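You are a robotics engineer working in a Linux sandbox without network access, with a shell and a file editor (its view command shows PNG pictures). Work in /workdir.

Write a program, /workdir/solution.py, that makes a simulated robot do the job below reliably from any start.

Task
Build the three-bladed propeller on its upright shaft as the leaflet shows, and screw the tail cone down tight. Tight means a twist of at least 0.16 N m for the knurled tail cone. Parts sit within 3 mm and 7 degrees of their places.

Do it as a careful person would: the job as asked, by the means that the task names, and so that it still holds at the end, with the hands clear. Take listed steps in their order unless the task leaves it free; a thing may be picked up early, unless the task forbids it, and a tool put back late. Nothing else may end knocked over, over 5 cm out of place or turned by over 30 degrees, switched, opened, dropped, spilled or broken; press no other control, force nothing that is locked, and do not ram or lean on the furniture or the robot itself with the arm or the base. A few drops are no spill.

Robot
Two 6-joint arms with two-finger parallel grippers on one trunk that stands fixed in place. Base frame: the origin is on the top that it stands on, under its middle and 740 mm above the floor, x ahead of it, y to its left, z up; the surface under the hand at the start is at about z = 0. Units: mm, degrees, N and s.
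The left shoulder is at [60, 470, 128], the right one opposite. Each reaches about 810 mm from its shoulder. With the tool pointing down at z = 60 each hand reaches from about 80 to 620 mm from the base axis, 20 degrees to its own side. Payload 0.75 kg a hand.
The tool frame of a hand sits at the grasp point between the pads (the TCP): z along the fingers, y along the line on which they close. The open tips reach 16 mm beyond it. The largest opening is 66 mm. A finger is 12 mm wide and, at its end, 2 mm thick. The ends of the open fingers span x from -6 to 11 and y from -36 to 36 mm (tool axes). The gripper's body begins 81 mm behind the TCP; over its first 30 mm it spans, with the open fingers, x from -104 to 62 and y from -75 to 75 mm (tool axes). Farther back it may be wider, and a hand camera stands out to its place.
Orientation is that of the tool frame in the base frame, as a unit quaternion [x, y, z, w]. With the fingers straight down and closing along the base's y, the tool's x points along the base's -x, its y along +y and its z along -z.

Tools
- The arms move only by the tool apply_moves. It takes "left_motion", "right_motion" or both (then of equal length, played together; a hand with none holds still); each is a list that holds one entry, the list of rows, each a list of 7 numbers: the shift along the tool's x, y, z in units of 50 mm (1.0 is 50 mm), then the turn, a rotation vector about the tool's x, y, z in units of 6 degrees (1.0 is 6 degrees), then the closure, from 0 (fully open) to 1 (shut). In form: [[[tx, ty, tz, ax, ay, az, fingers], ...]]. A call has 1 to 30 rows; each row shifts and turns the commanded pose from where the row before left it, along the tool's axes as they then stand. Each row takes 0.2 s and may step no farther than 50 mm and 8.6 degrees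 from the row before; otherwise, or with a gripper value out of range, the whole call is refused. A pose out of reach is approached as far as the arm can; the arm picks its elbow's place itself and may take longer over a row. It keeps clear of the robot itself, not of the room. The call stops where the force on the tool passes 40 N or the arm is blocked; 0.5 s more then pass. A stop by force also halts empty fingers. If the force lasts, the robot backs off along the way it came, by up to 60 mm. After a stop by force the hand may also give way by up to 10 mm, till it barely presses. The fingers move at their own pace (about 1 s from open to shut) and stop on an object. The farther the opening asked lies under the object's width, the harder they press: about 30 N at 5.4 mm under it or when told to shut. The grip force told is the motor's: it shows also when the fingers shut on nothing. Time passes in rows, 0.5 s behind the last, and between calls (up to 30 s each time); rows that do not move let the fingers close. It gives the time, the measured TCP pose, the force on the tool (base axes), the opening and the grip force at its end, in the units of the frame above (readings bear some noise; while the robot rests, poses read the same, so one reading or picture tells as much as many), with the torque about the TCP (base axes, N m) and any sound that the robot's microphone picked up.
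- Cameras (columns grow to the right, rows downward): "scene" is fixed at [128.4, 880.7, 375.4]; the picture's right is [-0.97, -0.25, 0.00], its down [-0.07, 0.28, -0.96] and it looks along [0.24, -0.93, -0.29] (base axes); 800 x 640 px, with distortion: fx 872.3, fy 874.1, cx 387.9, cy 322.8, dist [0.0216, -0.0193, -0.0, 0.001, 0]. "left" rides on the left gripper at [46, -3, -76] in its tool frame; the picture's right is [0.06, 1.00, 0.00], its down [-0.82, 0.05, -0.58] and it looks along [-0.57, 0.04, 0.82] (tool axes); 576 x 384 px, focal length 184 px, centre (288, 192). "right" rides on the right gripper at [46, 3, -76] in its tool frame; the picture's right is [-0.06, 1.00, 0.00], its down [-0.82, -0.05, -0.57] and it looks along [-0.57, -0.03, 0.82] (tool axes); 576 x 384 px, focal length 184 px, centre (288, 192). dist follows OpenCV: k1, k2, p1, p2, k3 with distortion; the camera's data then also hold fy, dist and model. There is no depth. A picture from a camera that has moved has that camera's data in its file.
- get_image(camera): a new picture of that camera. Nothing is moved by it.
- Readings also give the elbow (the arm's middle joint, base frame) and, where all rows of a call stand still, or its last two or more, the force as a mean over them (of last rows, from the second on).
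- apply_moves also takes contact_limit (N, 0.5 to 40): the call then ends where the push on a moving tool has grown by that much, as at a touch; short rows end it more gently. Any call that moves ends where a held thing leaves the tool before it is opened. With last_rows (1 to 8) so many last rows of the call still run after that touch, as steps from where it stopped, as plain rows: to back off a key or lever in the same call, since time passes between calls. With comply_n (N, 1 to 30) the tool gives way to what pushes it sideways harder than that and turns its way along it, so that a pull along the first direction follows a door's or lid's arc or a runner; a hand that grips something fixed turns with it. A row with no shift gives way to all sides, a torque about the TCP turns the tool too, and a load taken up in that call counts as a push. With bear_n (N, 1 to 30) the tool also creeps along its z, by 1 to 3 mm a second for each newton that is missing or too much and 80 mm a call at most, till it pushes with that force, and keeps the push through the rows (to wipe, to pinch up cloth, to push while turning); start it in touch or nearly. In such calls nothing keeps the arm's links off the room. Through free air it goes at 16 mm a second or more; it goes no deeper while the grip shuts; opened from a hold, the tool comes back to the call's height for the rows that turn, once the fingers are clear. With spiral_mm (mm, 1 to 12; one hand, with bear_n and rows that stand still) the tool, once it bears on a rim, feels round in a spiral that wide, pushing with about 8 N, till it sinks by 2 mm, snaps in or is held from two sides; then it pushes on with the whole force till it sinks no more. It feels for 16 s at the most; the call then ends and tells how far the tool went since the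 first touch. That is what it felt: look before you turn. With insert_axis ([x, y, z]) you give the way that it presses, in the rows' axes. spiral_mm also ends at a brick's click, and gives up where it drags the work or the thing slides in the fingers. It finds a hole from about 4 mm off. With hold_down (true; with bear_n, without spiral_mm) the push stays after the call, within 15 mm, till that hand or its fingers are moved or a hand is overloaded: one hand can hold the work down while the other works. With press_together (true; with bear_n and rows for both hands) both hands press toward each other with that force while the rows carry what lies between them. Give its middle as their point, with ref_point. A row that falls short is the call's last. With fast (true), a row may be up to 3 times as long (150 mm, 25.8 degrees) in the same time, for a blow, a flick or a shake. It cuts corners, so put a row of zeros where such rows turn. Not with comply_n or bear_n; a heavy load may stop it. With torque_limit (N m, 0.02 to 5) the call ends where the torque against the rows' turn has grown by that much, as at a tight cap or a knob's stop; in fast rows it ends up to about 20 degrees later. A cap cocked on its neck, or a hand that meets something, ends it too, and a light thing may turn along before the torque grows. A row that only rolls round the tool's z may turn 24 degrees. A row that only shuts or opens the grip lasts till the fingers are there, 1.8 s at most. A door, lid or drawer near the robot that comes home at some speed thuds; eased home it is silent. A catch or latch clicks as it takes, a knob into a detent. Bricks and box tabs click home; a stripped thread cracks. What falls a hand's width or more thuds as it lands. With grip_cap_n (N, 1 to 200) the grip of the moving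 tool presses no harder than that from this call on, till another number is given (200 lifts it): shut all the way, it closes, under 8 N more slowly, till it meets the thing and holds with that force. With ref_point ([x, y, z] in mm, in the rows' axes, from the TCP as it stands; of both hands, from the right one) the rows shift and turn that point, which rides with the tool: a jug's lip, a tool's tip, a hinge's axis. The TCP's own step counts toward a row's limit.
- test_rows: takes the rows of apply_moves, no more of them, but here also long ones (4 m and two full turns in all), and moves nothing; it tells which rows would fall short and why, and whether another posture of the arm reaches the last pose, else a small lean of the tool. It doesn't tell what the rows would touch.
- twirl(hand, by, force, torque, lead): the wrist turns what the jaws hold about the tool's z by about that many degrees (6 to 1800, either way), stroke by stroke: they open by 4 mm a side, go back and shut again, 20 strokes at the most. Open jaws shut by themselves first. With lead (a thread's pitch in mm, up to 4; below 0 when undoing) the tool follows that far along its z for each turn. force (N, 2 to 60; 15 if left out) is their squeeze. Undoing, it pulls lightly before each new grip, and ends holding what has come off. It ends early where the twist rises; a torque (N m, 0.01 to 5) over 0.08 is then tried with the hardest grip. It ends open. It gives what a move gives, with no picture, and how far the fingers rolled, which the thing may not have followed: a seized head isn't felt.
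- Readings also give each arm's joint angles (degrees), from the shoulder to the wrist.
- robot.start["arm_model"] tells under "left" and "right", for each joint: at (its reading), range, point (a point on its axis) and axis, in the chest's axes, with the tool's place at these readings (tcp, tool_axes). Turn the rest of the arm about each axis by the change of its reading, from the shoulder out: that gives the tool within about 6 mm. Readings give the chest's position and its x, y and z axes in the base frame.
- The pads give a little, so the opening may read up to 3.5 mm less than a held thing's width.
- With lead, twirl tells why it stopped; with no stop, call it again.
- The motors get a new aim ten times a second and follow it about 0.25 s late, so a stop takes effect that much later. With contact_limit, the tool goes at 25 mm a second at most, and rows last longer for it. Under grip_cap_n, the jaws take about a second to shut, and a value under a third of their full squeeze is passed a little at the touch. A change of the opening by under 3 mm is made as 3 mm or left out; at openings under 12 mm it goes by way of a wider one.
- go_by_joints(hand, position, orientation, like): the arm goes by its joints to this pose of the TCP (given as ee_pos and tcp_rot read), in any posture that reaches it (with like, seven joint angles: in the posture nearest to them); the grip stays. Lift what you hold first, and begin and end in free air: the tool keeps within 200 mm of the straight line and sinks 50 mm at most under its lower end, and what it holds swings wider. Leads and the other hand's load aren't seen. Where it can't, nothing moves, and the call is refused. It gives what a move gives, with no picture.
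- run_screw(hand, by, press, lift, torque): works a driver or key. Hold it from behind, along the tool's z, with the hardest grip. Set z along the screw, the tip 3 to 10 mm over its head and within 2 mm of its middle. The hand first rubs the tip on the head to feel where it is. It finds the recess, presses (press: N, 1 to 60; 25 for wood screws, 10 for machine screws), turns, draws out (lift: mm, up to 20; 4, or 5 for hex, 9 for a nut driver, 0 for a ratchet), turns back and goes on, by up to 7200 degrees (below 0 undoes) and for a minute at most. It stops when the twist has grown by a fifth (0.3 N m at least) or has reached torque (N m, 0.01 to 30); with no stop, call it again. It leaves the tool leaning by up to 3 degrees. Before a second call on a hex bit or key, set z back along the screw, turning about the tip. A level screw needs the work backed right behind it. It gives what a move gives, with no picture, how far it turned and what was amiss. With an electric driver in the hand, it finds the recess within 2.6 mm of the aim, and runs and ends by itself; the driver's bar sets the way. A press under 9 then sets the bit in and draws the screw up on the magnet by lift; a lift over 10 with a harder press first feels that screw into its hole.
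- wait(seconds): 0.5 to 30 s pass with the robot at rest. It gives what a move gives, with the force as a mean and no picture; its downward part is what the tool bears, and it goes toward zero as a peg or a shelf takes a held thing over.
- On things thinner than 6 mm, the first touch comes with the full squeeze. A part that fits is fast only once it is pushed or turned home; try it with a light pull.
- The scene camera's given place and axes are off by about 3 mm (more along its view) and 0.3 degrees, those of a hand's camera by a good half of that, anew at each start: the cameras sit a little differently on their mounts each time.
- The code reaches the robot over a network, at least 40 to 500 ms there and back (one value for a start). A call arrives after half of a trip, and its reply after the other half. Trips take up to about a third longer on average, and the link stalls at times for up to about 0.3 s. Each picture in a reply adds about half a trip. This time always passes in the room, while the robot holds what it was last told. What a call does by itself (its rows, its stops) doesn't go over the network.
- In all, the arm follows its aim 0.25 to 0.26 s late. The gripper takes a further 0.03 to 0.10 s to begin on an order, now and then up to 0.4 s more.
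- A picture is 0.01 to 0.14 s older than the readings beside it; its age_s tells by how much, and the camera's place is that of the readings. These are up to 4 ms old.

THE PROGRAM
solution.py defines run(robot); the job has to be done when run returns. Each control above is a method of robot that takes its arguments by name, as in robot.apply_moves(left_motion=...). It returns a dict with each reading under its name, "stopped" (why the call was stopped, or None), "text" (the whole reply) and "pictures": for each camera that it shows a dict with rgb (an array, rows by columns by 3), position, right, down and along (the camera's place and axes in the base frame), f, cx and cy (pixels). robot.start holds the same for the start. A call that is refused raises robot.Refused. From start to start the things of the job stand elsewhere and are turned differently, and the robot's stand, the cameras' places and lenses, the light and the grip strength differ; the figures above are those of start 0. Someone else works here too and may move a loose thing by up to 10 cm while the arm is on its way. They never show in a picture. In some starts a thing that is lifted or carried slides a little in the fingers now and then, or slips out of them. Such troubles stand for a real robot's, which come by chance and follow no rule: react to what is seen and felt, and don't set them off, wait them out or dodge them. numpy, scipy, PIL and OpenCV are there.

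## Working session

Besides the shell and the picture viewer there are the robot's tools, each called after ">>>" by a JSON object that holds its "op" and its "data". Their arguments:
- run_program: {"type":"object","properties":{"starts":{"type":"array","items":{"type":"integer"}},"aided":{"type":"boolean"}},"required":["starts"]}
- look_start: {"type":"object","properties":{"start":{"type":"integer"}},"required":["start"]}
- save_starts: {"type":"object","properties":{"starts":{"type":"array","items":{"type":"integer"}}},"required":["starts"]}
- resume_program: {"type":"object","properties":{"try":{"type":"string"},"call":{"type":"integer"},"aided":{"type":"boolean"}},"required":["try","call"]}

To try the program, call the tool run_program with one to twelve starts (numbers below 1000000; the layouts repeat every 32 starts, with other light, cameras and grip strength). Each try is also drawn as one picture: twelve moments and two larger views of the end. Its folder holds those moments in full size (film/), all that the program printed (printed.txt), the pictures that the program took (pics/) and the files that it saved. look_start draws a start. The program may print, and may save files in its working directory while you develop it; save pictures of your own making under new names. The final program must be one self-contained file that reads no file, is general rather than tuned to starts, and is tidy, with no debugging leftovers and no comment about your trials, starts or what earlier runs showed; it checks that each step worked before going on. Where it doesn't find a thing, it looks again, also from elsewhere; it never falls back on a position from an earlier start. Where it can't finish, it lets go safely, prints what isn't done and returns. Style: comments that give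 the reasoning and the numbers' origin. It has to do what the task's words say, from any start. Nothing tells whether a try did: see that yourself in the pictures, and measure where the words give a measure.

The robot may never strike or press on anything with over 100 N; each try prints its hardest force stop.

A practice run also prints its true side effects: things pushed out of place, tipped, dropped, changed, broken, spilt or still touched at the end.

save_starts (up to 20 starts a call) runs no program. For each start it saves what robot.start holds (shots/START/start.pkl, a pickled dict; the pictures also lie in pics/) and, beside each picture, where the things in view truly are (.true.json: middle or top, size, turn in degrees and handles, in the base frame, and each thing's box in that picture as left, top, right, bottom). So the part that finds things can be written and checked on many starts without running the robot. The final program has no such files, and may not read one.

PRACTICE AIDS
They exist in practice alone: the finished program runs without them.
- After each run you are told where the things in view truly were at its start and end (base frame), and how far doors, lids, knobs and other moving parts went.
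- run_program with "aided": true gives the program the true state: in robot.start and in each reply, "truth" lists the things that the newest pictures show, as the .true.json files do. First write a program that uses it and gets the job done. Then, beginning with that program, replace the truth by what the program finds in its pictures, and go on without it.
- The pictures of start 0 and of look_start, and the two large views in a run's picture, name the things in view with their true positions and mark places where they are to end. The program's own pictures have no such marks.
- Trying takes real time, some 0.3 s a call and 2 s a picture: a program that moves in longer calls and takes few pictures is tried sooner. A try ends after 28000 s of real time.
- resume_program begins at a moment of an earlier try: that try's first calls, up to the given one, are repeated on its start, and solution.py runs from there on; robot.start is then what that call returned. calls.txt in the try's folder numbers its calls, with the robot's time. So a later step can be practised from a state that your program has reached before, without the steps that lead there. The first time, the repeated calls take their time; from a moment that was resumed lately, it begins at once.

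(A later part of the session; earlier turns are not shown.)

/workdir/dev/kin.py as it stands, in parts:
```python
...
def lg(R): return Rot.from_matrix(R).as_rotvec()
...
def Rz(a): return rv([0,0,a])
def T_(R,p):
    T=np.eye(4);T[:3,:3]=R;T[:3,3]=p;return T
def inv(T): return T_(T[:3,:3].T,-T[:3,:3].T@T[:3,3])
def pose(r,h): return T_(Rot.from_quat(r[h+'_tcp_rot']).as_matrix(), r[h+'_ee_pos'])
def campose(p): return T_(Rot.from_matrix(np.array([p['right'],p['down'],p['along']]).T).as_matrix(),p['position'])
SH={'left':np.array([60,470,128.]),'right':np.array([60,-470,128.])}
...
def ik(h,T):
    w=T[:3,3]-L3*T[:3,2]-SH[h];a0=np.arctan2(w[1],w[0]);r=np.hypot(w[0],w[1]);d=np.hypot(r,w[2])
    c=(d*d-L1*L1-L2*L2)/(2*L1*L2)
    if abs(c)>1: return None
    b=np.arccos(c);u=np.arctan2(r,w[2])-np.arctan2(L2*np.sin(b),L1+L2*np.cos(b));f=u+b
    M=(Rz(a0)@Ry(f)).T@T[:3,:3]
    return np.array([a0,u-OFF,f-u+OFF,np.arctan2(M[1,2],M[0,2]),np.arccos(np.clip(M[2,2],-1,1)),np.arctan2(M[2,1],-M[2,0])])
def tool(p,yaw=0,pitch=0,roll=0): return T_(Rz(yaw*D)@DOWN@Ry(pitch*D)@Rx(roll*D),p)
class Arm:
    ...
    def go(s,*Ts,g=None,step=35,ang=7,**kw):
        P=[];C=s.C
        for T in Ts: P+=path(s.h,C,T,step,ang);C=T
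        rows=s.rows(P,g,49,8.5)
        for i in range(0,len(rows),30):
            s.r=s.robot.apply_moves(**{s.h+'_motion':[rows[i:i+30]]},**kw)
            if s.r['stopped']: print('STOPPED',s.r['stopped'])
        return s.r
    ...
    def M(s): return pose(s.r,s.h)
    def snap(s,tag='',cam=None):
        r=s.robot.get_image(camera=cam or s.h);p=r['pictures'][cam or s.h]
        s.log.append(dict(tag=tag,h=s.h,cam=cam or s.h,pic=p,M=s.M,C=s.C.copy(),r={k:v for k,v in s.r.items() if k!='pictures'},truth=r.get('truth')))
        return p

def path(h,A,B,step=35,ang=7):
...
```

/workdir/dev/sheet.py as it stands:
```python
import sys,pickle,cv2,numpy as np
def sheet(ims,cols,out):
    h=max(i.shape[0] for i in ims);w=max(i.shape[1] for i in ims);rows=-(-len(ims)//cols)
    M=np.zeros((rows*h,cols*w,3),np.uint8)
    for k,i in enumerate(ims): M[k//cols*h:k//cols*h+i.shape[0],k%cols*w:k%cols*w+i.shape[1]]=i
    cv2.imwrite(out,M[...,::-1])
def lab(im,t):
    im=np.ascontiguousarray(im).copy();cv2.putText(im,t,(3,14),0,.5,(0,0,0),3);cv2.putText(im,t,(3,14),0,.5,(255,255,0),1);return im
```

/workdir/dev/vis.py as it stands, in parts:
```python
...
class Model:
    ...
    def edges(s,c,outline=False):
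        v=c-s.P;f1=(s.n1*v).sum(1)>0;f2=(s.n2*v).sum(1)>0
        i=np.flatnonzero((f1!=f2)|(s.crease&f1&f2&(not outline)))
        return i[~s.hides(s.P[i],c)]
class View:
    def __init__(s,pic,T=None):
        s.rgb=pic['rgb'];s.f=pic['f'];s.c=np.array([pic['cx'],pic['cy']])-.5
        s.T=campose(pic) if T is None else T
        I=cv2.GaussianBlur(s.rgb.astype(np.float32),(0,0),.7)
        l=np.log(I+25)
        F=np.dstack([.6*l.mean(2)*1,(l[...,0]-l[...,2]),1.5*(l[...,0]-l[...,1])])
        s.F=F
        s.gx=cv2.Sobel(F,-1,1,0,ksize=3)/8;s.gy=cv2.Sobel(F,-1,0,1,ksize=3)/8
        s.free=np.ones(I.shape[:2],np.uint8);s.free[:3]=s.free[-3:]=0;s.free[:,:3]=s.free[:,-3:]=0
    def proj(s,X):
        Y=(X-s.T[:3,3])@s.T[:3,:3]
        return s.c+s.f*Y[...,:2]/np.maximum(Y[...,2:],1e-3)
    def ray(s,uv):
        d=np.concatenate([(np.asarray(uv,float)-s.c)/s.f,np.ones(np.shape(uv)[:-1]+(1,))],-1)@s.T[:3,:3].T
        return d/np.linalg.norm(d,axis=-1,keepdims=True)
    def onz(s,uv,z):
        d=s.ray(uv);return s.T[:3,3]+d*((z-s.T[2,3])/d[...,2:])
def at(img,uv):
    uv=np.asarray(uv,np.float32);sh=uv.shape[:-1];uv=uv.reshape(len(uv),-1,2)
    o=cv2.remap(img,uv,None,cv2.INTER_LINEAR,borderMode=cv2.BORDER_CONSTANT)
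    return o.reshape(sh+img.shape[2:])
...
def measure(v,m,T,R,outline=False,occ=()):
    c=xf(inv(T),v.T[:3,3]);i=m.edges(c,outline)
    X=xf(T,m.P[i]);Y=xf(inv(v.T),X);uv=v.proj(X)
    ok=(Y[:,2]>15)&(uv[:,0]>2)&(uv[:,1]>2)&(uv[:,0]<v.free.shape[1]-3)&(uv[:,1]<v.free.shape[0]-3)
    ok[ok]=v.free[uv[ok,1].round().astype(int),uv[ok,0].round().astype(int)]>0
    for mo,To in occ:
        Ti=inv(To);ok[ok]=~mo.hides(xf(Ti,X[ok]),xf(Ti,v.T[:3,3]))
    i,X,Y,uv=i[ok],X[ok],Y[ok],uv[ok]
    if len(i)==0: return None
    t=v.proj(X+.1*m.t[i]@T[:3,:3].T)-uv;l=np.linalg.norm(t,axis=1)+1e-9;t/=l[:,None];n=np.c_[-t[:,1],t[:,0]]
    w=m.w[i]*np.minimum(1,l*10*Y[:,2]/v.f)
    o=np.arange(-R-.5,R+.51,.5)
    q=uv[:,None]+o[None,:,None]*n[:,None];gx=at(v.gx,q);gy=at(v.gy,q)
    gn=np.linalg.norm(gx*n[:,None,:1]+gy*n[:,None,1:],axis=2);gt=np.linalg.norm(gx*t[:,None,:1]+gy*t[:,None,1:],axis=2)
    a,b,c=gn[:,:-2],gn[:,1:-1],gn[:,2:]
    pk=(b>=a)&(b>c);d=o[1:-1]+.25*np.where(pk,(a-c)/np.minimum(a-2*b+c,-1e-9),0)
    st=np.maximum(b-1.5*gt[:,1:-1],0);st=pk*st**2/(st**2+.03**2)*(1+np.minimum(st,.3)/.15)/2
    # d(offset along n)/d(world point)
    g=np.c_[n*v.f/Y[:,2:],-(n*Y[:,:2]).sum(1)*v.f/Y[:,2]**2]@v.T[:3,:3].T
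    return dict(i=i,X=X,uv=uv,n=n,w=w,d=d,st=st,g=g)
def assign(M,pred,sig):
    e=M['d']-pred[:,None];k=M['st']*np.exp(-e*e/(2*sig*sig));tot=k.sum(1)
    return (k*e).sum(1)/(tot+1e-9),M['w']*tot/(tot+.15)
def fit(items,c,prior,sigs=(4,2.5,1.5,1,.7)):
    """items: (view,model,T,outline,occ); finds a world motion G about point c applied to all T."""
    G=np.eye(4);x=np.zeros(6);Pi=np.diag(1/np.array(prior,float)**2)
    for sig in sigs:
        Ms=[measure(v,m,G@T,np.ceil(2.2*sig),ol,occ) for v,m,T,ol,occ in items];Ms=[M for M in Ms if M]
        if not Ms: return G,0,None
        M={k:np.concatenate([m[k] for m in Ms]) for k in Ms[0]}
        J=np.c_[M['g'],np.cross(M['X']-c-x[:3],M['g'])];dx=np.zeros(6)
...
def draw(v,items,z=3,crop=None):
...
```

View /tmp/a.png

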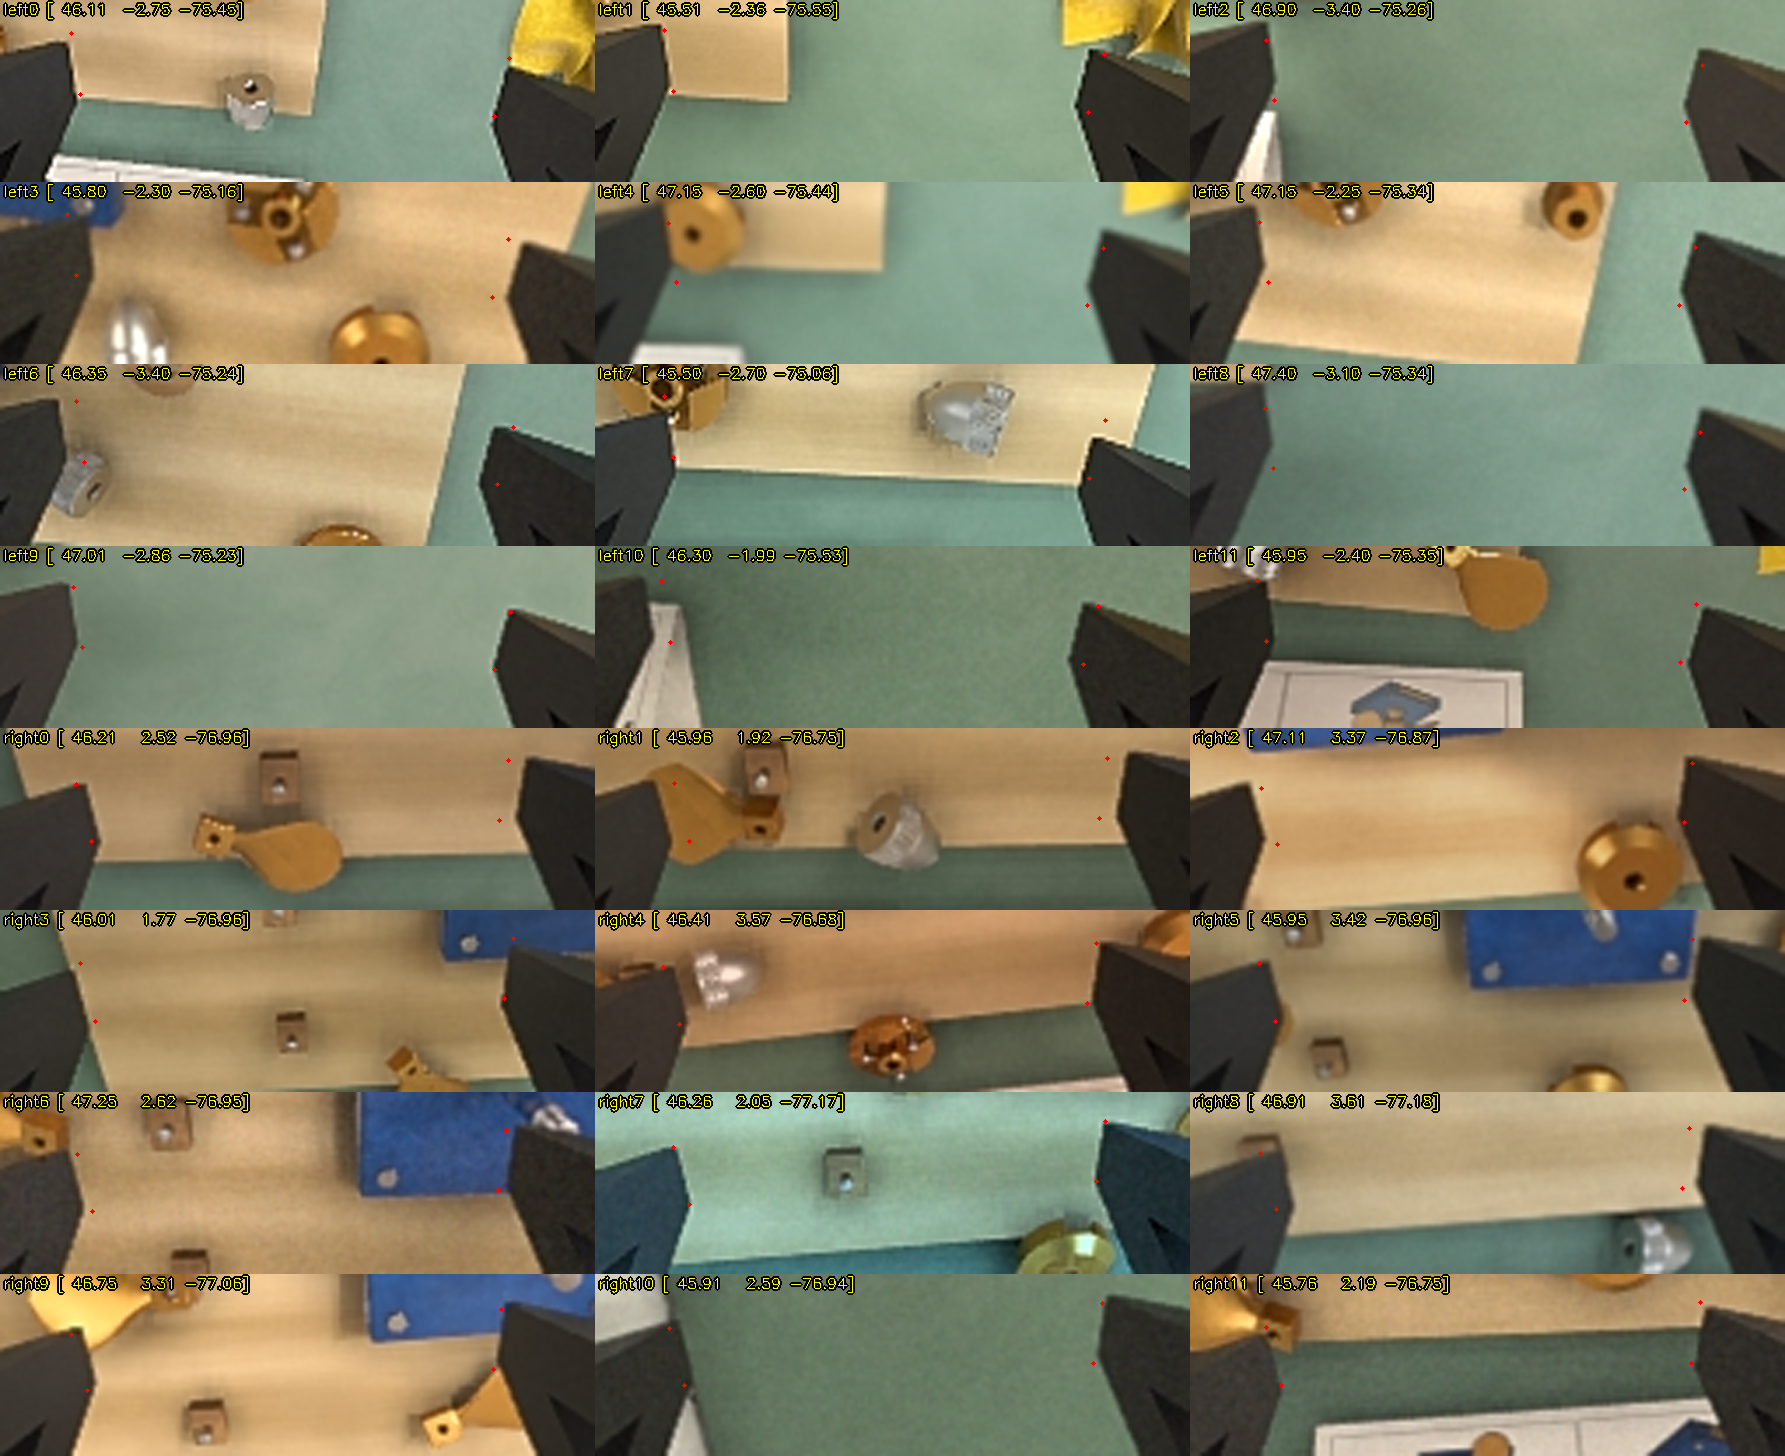

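```bash
cd /workdir
cat > solution.py <<'E'
import sys
sys.path.insert(0,'/workdir/dev')
from kin import *
def bx(x,y,z): return [[a,b,c] for a in x for b in y for c in z]
HAND=np.array(bx((-2,8),(-35,35),(16,))+bx((-15,18),(-46,46),(-12,))+bx((-29,32),(-59,59),(-45,))+bx((-25,25),(-76,0,76),(-81,-105))+bx((-122,-60),(-26,26),(-100,-150))+bx((64,),(0,),(-78,-100))+bx((-45,45),(-45,45),(-150,-230)),float)
def run(robot):
    log=[];A={h:Arm(robot,h,log) for h in SH}
    for h in SH: A[h].go(A[h].C)
    def S(h): return 1 if h=='left' else -1
    for h in SH: A[h].go(tool([330,S(h)*360,230]))
    tr={}
    def note(t):
        for x in t or []:
            if 'centre' in x: tr[(x['name'],tuple(x['centre']))]=x
    note(robot.start['truth'])
    for h in SH:
        for p,yaw,pitch in (([380,S(h)*250,230],0,15),([400,S(h)*50,230],0,15),([280,S(h)*50,230],0,15)):
            T=tool(p,yaw,pitch)
            if ik(h,T) is None: print('skip',p);continue
            A[h].go(T);A[h].snap('survey');note(log[-1]['truth'])
        A[h].go(tool([330,S(h)*360,230]))
    things=list(tr.values());get=lambda n:[t for t in things if n in t['name']]
    lf=get('leaflet')[0];bl=np.array(get('block')[0]['centre']);rng=np.random.default_rng(int(abs(lf['centre'][0]*lf['centre'][1])))
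    def ok(h,T):
        a=ik(h,T)
        if a is None or a[2]<25*D or abs(a[5])>165*D or not 15*D<a[4]<120*D or abs(a[3])>80*D: return False
        P=HAND@T[:3,:3].T+T[:3,3]
        x=(P-lf['centre'])@Rz((lf['yaw']+90)*D)[:,0]+96.5-P[:,2]*.45
        if ((x>-20)&(P[:,2]<290)).any(): return False
        if ((abs(P[:,:2]-bl[:2]).max(1)<70)&(P[:,2]<62)).any() or P[:,2].min()<38: return False
        Q=inv(T)@[bl[0],bl[1],115,1]
        return not(-135<Q[0]<80 and abs(Q[1])<90 and Q[2]<-50) and not (abs(Q[0])<45 and abs(Q[1])<75 and Q[2]<38)
    for h in SH:
        a=A[h]
        for t in sorted(things,key=lambda t:-S(h)*t['centre'][1]):
            c=np.array(t['centre'])
            if any(n in t['name'] for n in('leaflet','board','duster')) or t['name'].split()[-1] not in ('bearing','washer','half','vane','cone','block'): continue
            if S(h)*c[1]<0 and not ('block' in t['name'] and S(h)*c[1]>-30): continue
            if 'block' in t['name']: c=c+[0,0,40]
            n=0
            for k in range(200):
                T=tool(c,rng.uniform(-180,180),rng.uniform(-25,25) if n!=0 else rng.uniform(10,30),rng.uniform(-15,15))@T_(np.eye(3),[rng.uniform(-10,10),rng.uniform(-6,6),-rng.uniform(48,70)])
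                U=T.copy();U[2,3]=max(U[2,3],165)
                if not(ok(h,T) and ok(h,U)): continue
                V=a.C.copy();V[2,3]=max(V[2,3],165)
                try:
                    if not all(ok(h,X) for X in path(h,V,U)): continue
                except TypeError: continue
                a.go(V,U,T);a.snap(t['name']);log[-1]['part']=t;n+=1
                if n==3: break
        V=a.C.copy();V[2,3]=max(V[2,3],165);a.go(V,tool([330,S(h)*360,230]))
    for l in log: l['things']=things;l['truth']=None
    pickle.dump(log,open('log.pkl','wb'));print(len(log))
E
```

```text
(no output)
```

>>> {"op": "run_program", "data": {"starts": [1,4,7,12], "aided": true}}

```text
start 1: the program ran to its end; ended at 187 s after 79 calls; force stops 0; side effects: none; picture: runs/007_start1/film.png
truly, at the start (base frame, mm): flanged stern bearing middle [183.0, 269.0, 14.0], turned 92.0 degrees; red thrust washer middle [270.0, 230.0, 22.0], turned -90.0 degrees; dowelled hub half middle [396.0, 205.0, 23.0], turned 49.0 degrees; propeller vane middle [206.0, -154.0, 10.0], turned 76.0 degrees; propeller vane middle [343.0, -147.0, 30.0], turned -90.0 degrees; propeller vane middle [448.0, -151.0, 18.0], turned -90.0 degrees; toothed hub half middle [433.0, 110.0, 22.0], turned -109.0 degrees; knurled tail cone middle [458.0, -52.0, 26.0], turned 83.0 degrees; blue shaft block middle [320.0, 25.0, 64.0], turned -90.0 degrees; propeller board middle [345.0, 25.0, 18.0], turned -90.0 degrees; yellow duster middle [328.0, 506.0, 13.0], its own corners [[216.0, 430.0, 1.0], [433.0, 436.0, 1.0], [429.0, 591.0, 1.0], [228.0, 590.0, 1.0]], 40% lying open; propeller leaflet middle [612.0, -19.0, 133.0], turned -90.0 degrees
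truly, at the end (base frame, mm): flanged stern bearing middle [183.0, 269.0, 14.0], turned 92.0 degrees; red thrust washer middle [270.0, 230.0, 22.0], turned -90.0 degrees; dowelled hub half middle [396.0, 205.0, 23.0], turned 49.0 degrees; propeller vane middle [206.0, -154.0, 10.0], turned 76.0 degrees; propeller vane middle [343.0, -147.0, 30.0], turned -90.0 degrees; propeller vane middle [448.0, -151.0, 18.0], turned -90.0 degrees; toothed hub half middle [433.0, 110.0, 22.0], turned -109.0 degrees; knurled tail cone middle [458.0, -52.0, 26.0], turned 83.0 degrees; yellow duster middle [328.0, 506.0, 13.0], its own corners [[216.0, 430.0, 1.0], [433.0, 436.0, 1.0], [429.0, 591.0, 1.0], [228.0, 590.0, 1.0]], 40% lying open; blue shaft block middle [320.0, 25.0, 64.0], turned -90.0 degrees; propeller board middle [345.0, 25.0, 18.0], turned -90.0 degrees
skip [400, 50, 230]
skip [400, -50, 230]
34

start 4: the program ran to its end; ended at 184 s after 77 calls; force stops 0; side effects: none; picture: runs/007_start4/film.png
truly, at the start (base frame, mm): flanged stern bearing middle [258.0, 209.0, 20.0], turned -8.0 degrees; red thrust washer middle [220.0, 130.0, 22.0], turned -90.0 degrees; dowelled hub half middle [435.0, -79.0, 18.0], turned -107.0 degrees; propeller vane middle [131.0, -184.0, 6.0], turned -25.0 degrees; propeller vane middle [151.0, 111.0, 13.0], turned 173.0 degrees; propeller vane middle [373.0, -247.0, 30.0], turned -90.0 degrees; toothed hub half middle [392.0, 91.0, 22.0], turned 12.0 degrees; knurled tail cone middle [369.0, -161.0, 26.0], turned 125.0 degrees; blue shaft block middle [270.0, -75.0, 64.0], turned -90.0 degrees; propeller board middle [295.0, -75.0, 18.0], turned -90.0 degrees; yellow duster middle [278.0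, 406.0, 13.0], its own corners [[166.0, 330.0, 1.0], [383.0, 336.0, 1.0], [379.0, 491.0, 1.0], [178.0, 490.0, 1.0]], 40% lying open; propeller leaflet middle [578.0, -105.0, 133.0], turned -90.0 degrees
truly, at the end (base frame, mm): flanged stern bearing middle [258.0, 209.0, 20.0], turned -8.0 degrees; red thrust washer middle [220.0, 130.0, 22.0], turned -90.0 degrees; dowelled hub half middle [435.0, -79.0, 18.0], turned -107.0 degrees; propeller vane middle [131.0, -184.0, 6.0], turned -25.0 degrees; propeller vane middle [151.0, 111.0, 13.0], turned 173.0 degrees; propeller vane middle [373.0, -247.0, 30.0], turned -90.0 degrees; toothed hub half middle [392.0, 91.0, 22.0], turned 12.0 degrees; knurled tail cone middle [369.0, -161.0, 26.0], turned 125.0 degrees; yellow duster middle [278.0, 406.0, 13.0], its own corners [[166.0, 330.0, 1.0], [383.0, 336.0, 1.0], [379.0, 491.0, 1.0], [178.0, 490.0, 1.0]], 40% lying open; blue shaft block middle [270.0, -75.0, 64.0], turned -90.0 degrees; propeller board middle [295.0, -75.0, 18.0], turned -90.0 degrees; propeller leaflet middle [578.0, -105.0, 133.0], turned -90.0 degrees
skip [400, 50, 230]
skip [400, -50, 230]
31

start 7: the program ran to its end; ended at 172 s after 79 calls; force stops 0; side effects: none; picture: runs/007_start7/film.png
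truly, at the start (base frame, mm): flanged stern bearing middle [349.0, 305.0, 26.0], turned -47.0 degrees; red thrust washer middle [270.0, 280.0, 22.0], turned -90.0 degrees; dowelled hub half middle [420.0, 119.0, 23.0], turned -2.0 degrees; propeller vane middle [204.0, -167.0, 13.0], turned -140.0 degrees; propeller vane middle [345.0, -118.0, 18.0], turned 75.0 degrees; propeller vane middle [347.0, -29.0, 18.0], turned -176.0 degrees; toothed hub half middle [485.0, 46.0, 18.0], turned -72.0 degrees; knurled tail cone middle [427.0, 256.0, 26.0], turned -65.0 degrees; blue shaft block middle [320.0, 75.0, 64.0], turned -90.0 degrees; propeller board middle [345.0, 75.0, 18.0], turned -90.0 degrees; propeller leaflet middle [630.0, 63.0, 133.0], turned -90.0 degrees; yellow duster middle [328.0, 556.0, 13.0], its own corners [[216.0, 480.0, 1.0], [433.0, 486.0, 1.0], [429.0, 641.0, 1.0], [228.0, 640.0, 1.0]], 40% lying open
truly, at the end (base frame, mm): flanged stern bearing middle [349.0, 305.0, 26.0], turned -47.0 degrees; red thrust washer middle [270.0, 280.0, 22.0], turned -90.0 degrees; dowelled hub half middle [420.0, 119.0, 23.0], turned -2.0 degrees; propeller vane middle [204.0, -167.0, 13.0], turned -140.0 degrees; propeller vane middle [345.0, -118.0, 18.0], turned 75.0 degrees; propeller vane middle [347.0, -29.0, 18.0], turned -176.0 degrees; toothed hub half middle [485.0, 46.0, 18.0], turned -72.0 degrees; knurled tail cone middle [427.0, 256.0, 26.0], turned -65.0 degrees; blue shaft block middle [320.0, 75.0, 64.0], turned -90.0 degrees; propeller board middle [345.0, 75.0, 18.0], turned -90.0 degrees; propeller leaflet middle [630.0, 63.0, 133.0], turned -90.0 degrees
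skip [400, 50, 230]
skip [400, -50, 230]
STOPPED stopped in row 7 (right hand): the arm was blocked (upper arm on something outside); the commanded pose is now the measured one
STOPPED stopped in row 30 (right hand): the arm was blocked (upper arm on something outside); the commanded pose is now the measured one
STOPPED stopped in row 3 (right hand): the arm was blocked (upper arm on something outside); the commanded pose is now the measured one
31

start 12: the program ran to its end; ended at 205 s after 87 calls; force stops 0; side effects: none; picture: runs/007_start12/film.png
truly, at the start (base frame, mm): flanged stern bearing middle [396.0, 208.0, 26.0], turned -147.0 degrees; red thrust washer middle [270.0, 180.0, 22.0], turned -90.0 degrees; dowelled hub half middle [421.0, 42.0, 23.0], turned 76.0 degrees; propeller vane middle [216.0, -238.0, 14.0], turned -38.0 degrees; propeller vane middle [342.0, -204.0, 18.0], turned -52.0 degrees; propeller vane middle [486.0, -167.0, 10.0], turned -106.0 degrees; toothed hub half middle [478.0, -50.0, 20.0], turned -162.0 degrees; knurled tail cone middle [407.0, 151.0, 26.0], turned -166.0 degrees; blue shaft block middle [320.0, -25.0, 64.0], turned -90.0 degrees; propeller board middle [345.0, -25.0, 18.0], turned -90.0 degrees; propeller leaflet middle [628.0, -28.0, 133.0], turned -90.0 degrees; yellow duster middle [328.0, 456.0, 13.0], its own corners [[216.0, 380.0, 1.0], [433.0, 386.0, 1.0], [429.0, 541.0, 1.0], [228.0, 540.0, 1.0]], 40% lying open
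truly, at the end (base frame, mm): flanged stern bearing middle [396.0, 208.0, 26.0], turned -147.0 degrees; red thrust washer middle [270.0, 180.0, 22.0], turned -90.0 degrees; dowelled hub half middle [421.0, 42.0, 23.0], turned 76.0 degrees; propeller vane middle [216.0, -238.0, 14.0], turned -38.0 degrees; propeller vane middle [342.0, -204.0, 18.0], turned -52.0 degrees; propeller vane middle [486.0, -167.0, 10.0], turned -106.0 degrees; toothed hub half middle [478.0, -50.0, 20.0], turned -162.0 degrees; knurled tail cone middle [407.0, 151.0, 26.0], turned -166.0 degrees; yellow duster middle [328.0, 456.0, 13.0], its own corners [[216.0, 380.0, 1.0], [433.0, 386.0, 1.0], [429.0, 541.0, 1.0], [228.0, 540.0, 1.0]], 40% lying open; blue shaft block middle [320.0, -25.0, 64.0], turned -90.0 degrees; propeller board middle [345.0, -25.0, 18.0], turned -90.0 degrees; red tape gun middle [344.0, 729.0, 29.0], turned 10.0 degrees
skip [400, 50, 230]
skip [400, -50, 230]
34
```

```bash
cd /workdir/dev; python3 - <<'E'
from kin import *
L=pickle.load(open('../runs/007_start7/log.pkl','rb'))
for l in L:
    if l['h']=='right': print(l['tag'],l['M'][:3,3],l['C'][:3,3],l['r']['right_joint angles'],l['r']['right_elbow'],l['r']['stopped'],l['r']['time_s'])
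E
tail -32 ../runs/007_start7/calls.txt | head -14
```

```text
survey [ 377.80 -254.30  233.00] [ 380.00 -250.00  230.00] [30.2, 13.0, 0.0, 73.2, 8.0, 105.8, 31.4] [169.0, -407.1, 406.9] None 15.3
survey [279.20 -53.80 233.50] [280.00 -50.00 230.00] [57.0, 30.3, 0.0, 46.2, 13.1, 110.7, 60.8] [169.9, -300.0, 356.9] None 18.0
propeller vane [ 357.00 -330.80  113.40] [ 201.06 -174.72   62.01] [24.6, -1.3, 0.0, 114.1, 0.9, 67.5, -33.5] [108.2, -448.0, 429.0] None 144.0
propeller vane [ 339.80 -360.10  172.70] [ 217.69 -176.73   77.44] [16.7, -18.1, 0.0, 120.7, 7.8, 65.1, 174.8] [25.2, -479.9, 432.0] None 153.8
propeller vane [ 336.00 -362.20  190.90] [ 199.97 -179.02   63.18] [16.3, -18.6, 0.0, 117.4, 8.0, 70.3, 175.3] [22.0, -481.1, 430.9] None 155.4
propeller vane [ 330.70 -373.60  180.10] [ 318.15 -119.41   69.37] [14.3, -20.5, 0.0, 121.3, 8.3, 67.5, 174.2] [12.2, -482.0, 429.9] None 158.0
propeller vane [ 342.10 -364.20  174.10] [ 330.84 -114.43   68.27] [20.1, -11.0, 0.0, 112.6, 0.8, 76.6, 145.1] [60.9, -469.9, 433.9] None 161.7
propeller vane [ 367.20 -363.10  174.80] [ 354.47 -121.11   79.25] [16.3, 13.5, 0.0, 87.6, 5.0, 108.2, 172.2] [183.0, -434.1, 406.0] None 165.5
propeller vane [ 380.20 -361.50  263.90] [318.81 -33.11  77.83] [15.9, 13.8, 0.0, 69.2, 5.7, 123.6, 174.8] [184.9, -435.1, 405.1] None 167.5
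propeller vane [ 384.60 -360.40  271.80] [339.53 -52.20  76.42] [15.9, 15.0, 0.0, 65.9, 5.9, 125.5, 175.1] [190.0, -432.9, 402.1] None 169.0
propeller vane [ 384.80 -360.30  272.00] [335.50 -31.42  78.03] [15.9, 15.0, 0.0, 65.8, 5.9, 125.5, 175.1] [190.0, -432.9, 402.1] None 170.4
48 116.0 s apply_moves
49 116.3 s get_image
50 122.7 s apply_moves
51 123.0 s get_image
52 129.9 s apply_moves
53 131.9 s apply_moves
54 132.2 s get_image
55 135.7 s apply_moves
56 136.0 s get_image
57 139.6 s apply_moves
58 141.7 s apply_moves
59 144.0 s apply_moves
60 144.3 s get_image
61 151.6 s apply_moves
```

View /workdir/runs/007_start7/film.png

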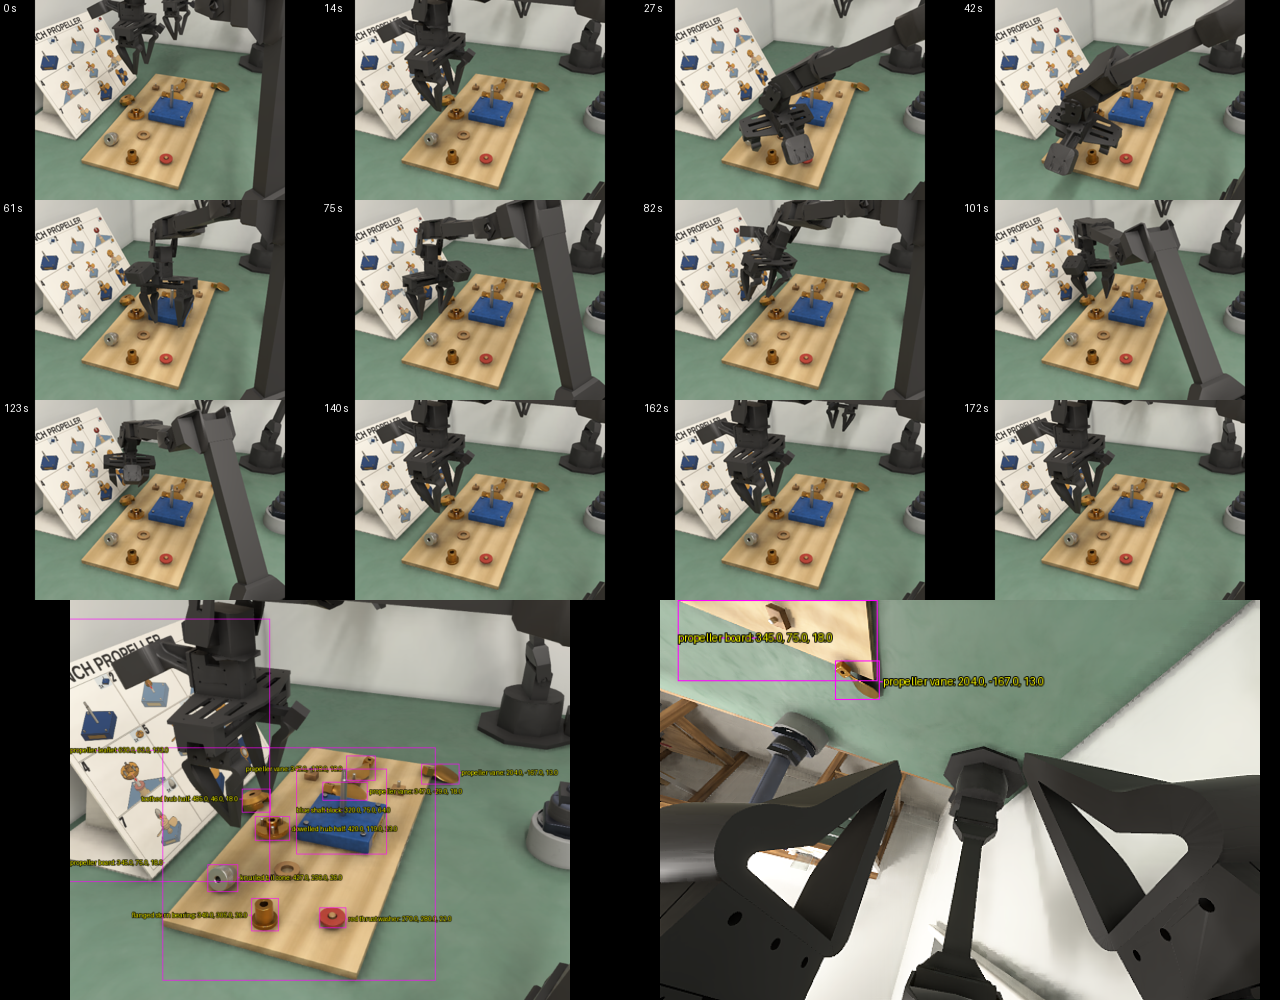

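```bash
cd /workdir/dev
cat > t4.py <<'E'
from vis import *
from sheet import *
for s in (1,4,7,12):
  L=pickle.load(open(f'../runs/007_start{s}/log.pkl','rb'))
  for h in ('left','right'):
    o=[]
    for l in L:
        if l['h']!=h: continue
        v=View(l['pic']);b=[t for t in l['things'] if 'board' in t['name']][0]['centre']
        g=np.stack(np.mgrid[0:576:4,0:150:4],-1).reshape(-1,2);X=v.onz(g,12)-b;I=v.rgb[g[:,1],g[:,0]].astype(float)
        m=(abs(X[:,0])<110)&(abs(X[:,1])<255)&(I.max(1)<250);t=(X[:,0]<-140)&(X[:,0]>-280)&(abs(X[:,1])<300)
        f=v.rgb[330:380,20:100].reshape(-1,3).astype(float)
        def c(I): 
            if len(I)<100: return [np.nan]*3
            return np.median(np.c_[I[:,1],np.log((I[:,0]+1)/(I[:,1]+1)),np.log((I[:,2]+1)/(I[:,1]+1))],0)
        o.append([*c(I[m]),*c(I[t]),*c(f)])
    o=np.array(o);print(s,h,np.nanmedian(o,0),np.nanstd(o,0))
# sill
import json
def ray(s,uv):
    p=pickle.load(open(f'../shots/{s}/start.pkl','rb'))['pictures']['scene'];v=View(p);return v.T[:3,3],v.ray(uv)
o,d=ray(0,[548,32]);print([o+d*(y-o[1])/d[1] for y in (-500,-550,-600)])
o,d=ray(0,[268,270]);print(o+d*(-o[2])/d[2])
E
python3 t4.py 2>&1 | grep -v -i -e warn -e nanvar -e 'var ='
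```

```text
1 left [166.00   0.18  -0.34 153.00  -0.16  -0.18  32.00   0.03  -0.17] [ 14.76   0.01   0.03  11.44   0.01   0.01   4.97   0.04   0.05]
1 right [154.50   0.20  -0.34 136.50  -0.14  -0.19  36.00   0.11  -0.16] [ 18.27   0.01   0.04  12.20   0.02   0.02   7.10   0.03   0.04]
4 left [165.00   0.16  -0.31 199.00  -0.18  -0.12  41.50   0.00  -0.08] [ 26.33   0.15   0.22  36.59   0.06   0.09   5.30   0.03   0.04]
4 right [150.50   0.28  -0.37 155.00  -0.05  -0.20  32.00   0.20  -0.19] [ 19.24   0.02   0.04  12.34   0.02   0.01   5.02   0.02   0.05]
7 left [175.50   0.10  -0.28 167.50  -0.24  -0.11  40.50  -0.04  -0.08] [ 34.70   0.07   0.13  10.14   0.02   0.01   5.70   0.02   0.06]
7 right [207.00  -0.24  -0.05 209.00  -0.49   0.08  38.00  -0.49   0.17] [ 29.67   0.01   0.02   9.20   0.01   0.01   5.47   0.05   0.02]
12 left [147.00   0.10  -0.20 133.00  -0.24  -0.03  27.00  -0.04   0.03] [ 18.54   0.01   0.02  11.19   0.01   0.01   3.56   0.03   0.04]
12 right [165.50   0.14  -0.22 144.50  -0.18  -0.05  29.00   0.03  -0.04] [ 19.14   0.01   0.03  23.48   0.02   0.02   4.89   0.03   0.04]
[array([ 236.34, -500.00,  408.33]), array([ 240.25, -550.00,  409.52]), array([ 244.16, -600.00,  410.71])]
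[ 725.42 -568.93    0.00]
```

```bash
cd /workdir/dev; python3 - <<'E'
s=open('vis.py').read()
a=s.index('class View');b=s.index('    def proj(s,X)')
s=s[:a]+'''def ramp(x,a,b): return np.clip((x-a)/(b-a),0,1)
class View:
    def __init__(s,pic,T=None,gain=(1,1,1)):
        s.f=pic['f'];s.c=np.array([pic['cx'],pic['cy']])-.5
        s.T=campose(pic) if T is None else T
        I=pic['rgb'].astype(np.float32)*np.float32(gain);s.rgb=np.clip(I,0,255).astype(np.uint8)
        I=cv2.GaussianBlur(I,(0,0),.7);R,G,B=I[...,0],I[...,1],I[...,2]
        s.L=I.mean(2);s.norm=cv2.GaussianBlur(s.L,(0,0),3)+30
        F=np.dstack([.6*s.L,R-B,1.5*(R-G)])
        s.gx=cv2.Sobel(F,-1,1,0,ksize=3)/8;s.gy=cv2.Sobel(F,-1,0,1,ksize=3)/8
        s.u=np.log((R+8)/(G+8));s.b=np.log((B+8)/(G+8))
        s.blue=ramp(s.b-s.u,.3,.6)
        s.green=ramp(s.u,0,-.08)*ramp(s.b,.12,.03)*ramp(s.L,25,45)
        s.wood=ramp(s.u,.02,.1)
        s.dark=ramp(I.max(2),110,80)*ramp(abs(s.b-s.u),.6,.4)
        s.free=np.ones(I.shape[:2],np.uint8);s.free[:3]=s.free[-3:]=0;s.free[:,:3]=s.free[:,-3:]=0
    def sides(s,kind):
        return {'board':(s.wood,s.green),'block':(s.blue,1-s.blue),'finger':(s.dark,1-s.dark)}[kind]
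'''+s[b:]
s=s.replace("i=m.edges(c,outline)","i=m.edges(c,bool(outline))")
a=s.index("    o=np.arange(-R-.5");b=s.index("def assign")
s=s[:a]+'''    g=np.c_[n*v.f/Y[:,2:],-(n*Y[:,:2]).sum(1)*v.f/Y[:,2]**2]@v.T[:3,:3].T
    sg=np.where((g*((m.n1[i]+m.n2[i])@T[:3,:3].T)).sum(1)<0,-1,1)[:,None];n=n*sg;g=g*sg
    o=np.arange(-R-.5,R+.51,.5)
    q=uv[:,None]+o[None,:,None]*n[:,None];k=1/at(v.norm,uv)[:,None,None];gx=at(v.gx,q)*k;gy=at(v.gy,q)*k
    gn=np.linalg.norm(gx*n[:,None,:1]+gy*n[:,None,1:],axis=2);gt=np.linalg.norm(gx*t[:,None,:1]+gy*t[:,None,1:],axis=2)
    a,b,c=gn[:,:-2],gn[:,1:-1],gn[:,2:]
    pk=(b>=a)&(b>c);d=o[1:-1]+.25*np.where(pk,(a-c)/np.minimum(a-2*b+c,-1e-9),0)
    st=np.maximum(b-1.5*gt[:,1:-1],0);st=pk*st**2/(st**2+.025**2)*(1+np.minimum(st,.3)/.15)/2
    if outline:
        a,b=v.sides(outline);st=st*at(a,q[:,1:-1]-2*n[:,None])*at(b,q[:,1:-1]+2*n[:,None])
    return dict(i=i,X=X,uv=uv,n=n,w=w,d=d,st=st,g=g)
'''+s[b:]
s+='''
def wb_finger(p):
    f=np.median(np.r_[p['rgb'][335:380,10:60].reshape(-1,3),p['rgb'][335:380,-60:-10].reshape(-1,3)],0)+1.
    return f[1]/f*np.exp([.02,0,-.08])
'''
open('vis.py','w').write(s)
E
cat > t5.py <<'E'
from vis import *
from sheet import *
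from scipy.optimize import least_squares
L=pickle.load(open('../runs/006_start0/log.pkl','rb'))
def fing(p,w,s):
    x0,x1,t,xa,xb,yi,yo,dw=p;w=w+dw
    return np.array([[x0,w,16],[x1,w,16],[x0,w+t,16],[x1,w+t,16],[xa,w+yi,-30],[xb,w+yi,-30],[xa,w+yo,-30],[xb,w+yo,-30]])*[1,s,1]
def fmodel(p,w):
    m=Model([fing(p,w,1),fing(p,w,-1)],step=1);m.w[m.P[:,2]<-24]=0;return m
p=np.array([-2.5,7,1.5,-19,19,2.2,20,0])
Ls=[L[i] for i in (0,1,2,3,10,11,12,13)]
V=[View(l['pic'],inv(l['M'])@campose(l['pic']),wb_finger(l['pic'])) for l in Ls];W=[l['r'][l['h']+'_grip_width']/2 for l in Ls];H=[int(l['h']=='right') for l in Ls]
base=[v.T.copy() for v in V];x=np.r_[p,np.zeros(6)]
for sig in (5,3,2,1,1,.7):
    Q=[]
    for v,w,h,b in zip(V,W,H,base):
        v.T=T_(b[:3,:3],b[:3,3]+x[8+3*h:11+3*h]);M=measure(v,fmodel(x[:8],w),np.eye(4),2*sig+1,'finger');e,k=assign(M,np.zeros(len(M['w'])),sig);ok=k>.4*M['w']+1e-6
        Q.append(((M['uv']+e[:,None]*M['n'])[ok],np.sign(M['X'][ok,1])))
    def res(x):
        o=[]
        for v,w,h,b,(q,sd) in zip(V,W,H,base,Q):
            v.T=T_(b[:3,:3],b[:3,3]+x[8+3*h:11+3*h])
            for s in (1,-1):
                P=v.proj(fing(x[:8],w,s));E=ConvexHull(P).equations;o.append((q[sd==s]@E[:,:2].T+E[:,2]).max(1))
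        return np.r_[np.concatenate(o),x[8:]*.2,x[7]*3]
    r=least_squares(res,x,loss='soft_l1',f_scale=.3);x=r.x;print(x,np.std(r.fun))
p=x[:8];O={0:[],1:[]};ims=[]
for s in range(32):
    d=pickle.load(open(f'../shots/{s}/start.pkl','rb'))
    for k,h in enumerate(('left','right')):
        pic=d['pictures'][h];v=View(pic,inv(pose(d,h))@campose(pic),wb_finger(pic));m=fmodel(p,33.05)
        G,sc,Hh=fit([(v,m,np.eye(4),'finger',[])],v.T[:3,3],[2,2,2,.003,.003,.003],(5,4,2.5,1.5,1,.7,.7))
        O[k].append([*-G[:3,3],*lg(G[:3,:3])/D,sc])
        if s in (0,4,7): ims.append(draw(v,[(m,G,'finger')],3,(288,190,110))[200:520])
for k in O: o=np.array(O[k]);print(o.mean(0),o.std(0),o[:,6].min())
sheet(ims,2,'/tmp/a.png')
E
python3 t5.py
```

```text
[ -2.44   7.67   1.33 -18.99  17.14   4.74  21.19   0.05   0.67   0.03   0.22  -0.67  -1.77   0.97] 0.7678648819248723
[ -2.27   7.72   1.51 -19.08  17.21   4.81  21.23  -0.00   0.68   0.03   0.43  -0.68  -1.78   1.22] 0.5097366007217721
[ -2.22   7.77   1.56 -18.65  17.21   4.62  21.39  -0.03   0.66   0.04   0.63  -0.66  -1.83   1.33] 0.3643198623986409
[ -2.15   7.82   1.60 -18.63  17.19   4.63  21.67  -0.07   0.65   0.04   0.82  -0.65  -1.83   1.47] 0.3297691630147634
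[ -2.16   7.81   1.62 -18.62  17.22   4.62  21.58  -0.07   0.65   0.04   0.81  -0.65  -1.83   1.48] 0.3302389069379551
[ -2.17   7.80   1.60 -18.62  17.18   4.60  21.62  -0.05   0.65   0.05   0.78  -0.65  -1.84   1.42] 0.29830379013221536
[-0.59  0.01 -0.60 -0.01  0.04  0.07  0.82] [ 1.67  1.29  1.85  0.06  0.03  0.08  0.03] 0.696031987799771
[-0.70 -0.13  1.12 -0.02  0.02  0.00  0.76] [ 1.33  1.12  2.27  0.05  0.03  0.07  0.08] 0.4783660792171464/workdir/dev/vis.py:117: RuntimeWarning: invalid value encountered in divide
  for p,k in zip(M['uv'],w/M['w']): cv2.circle(im,tuple(((p+.5)*z*8-4).round().astype(int)),8,(0,255,0) if k>.5 else (255,0,255),-1,cv2.LINE_AA,3)
```

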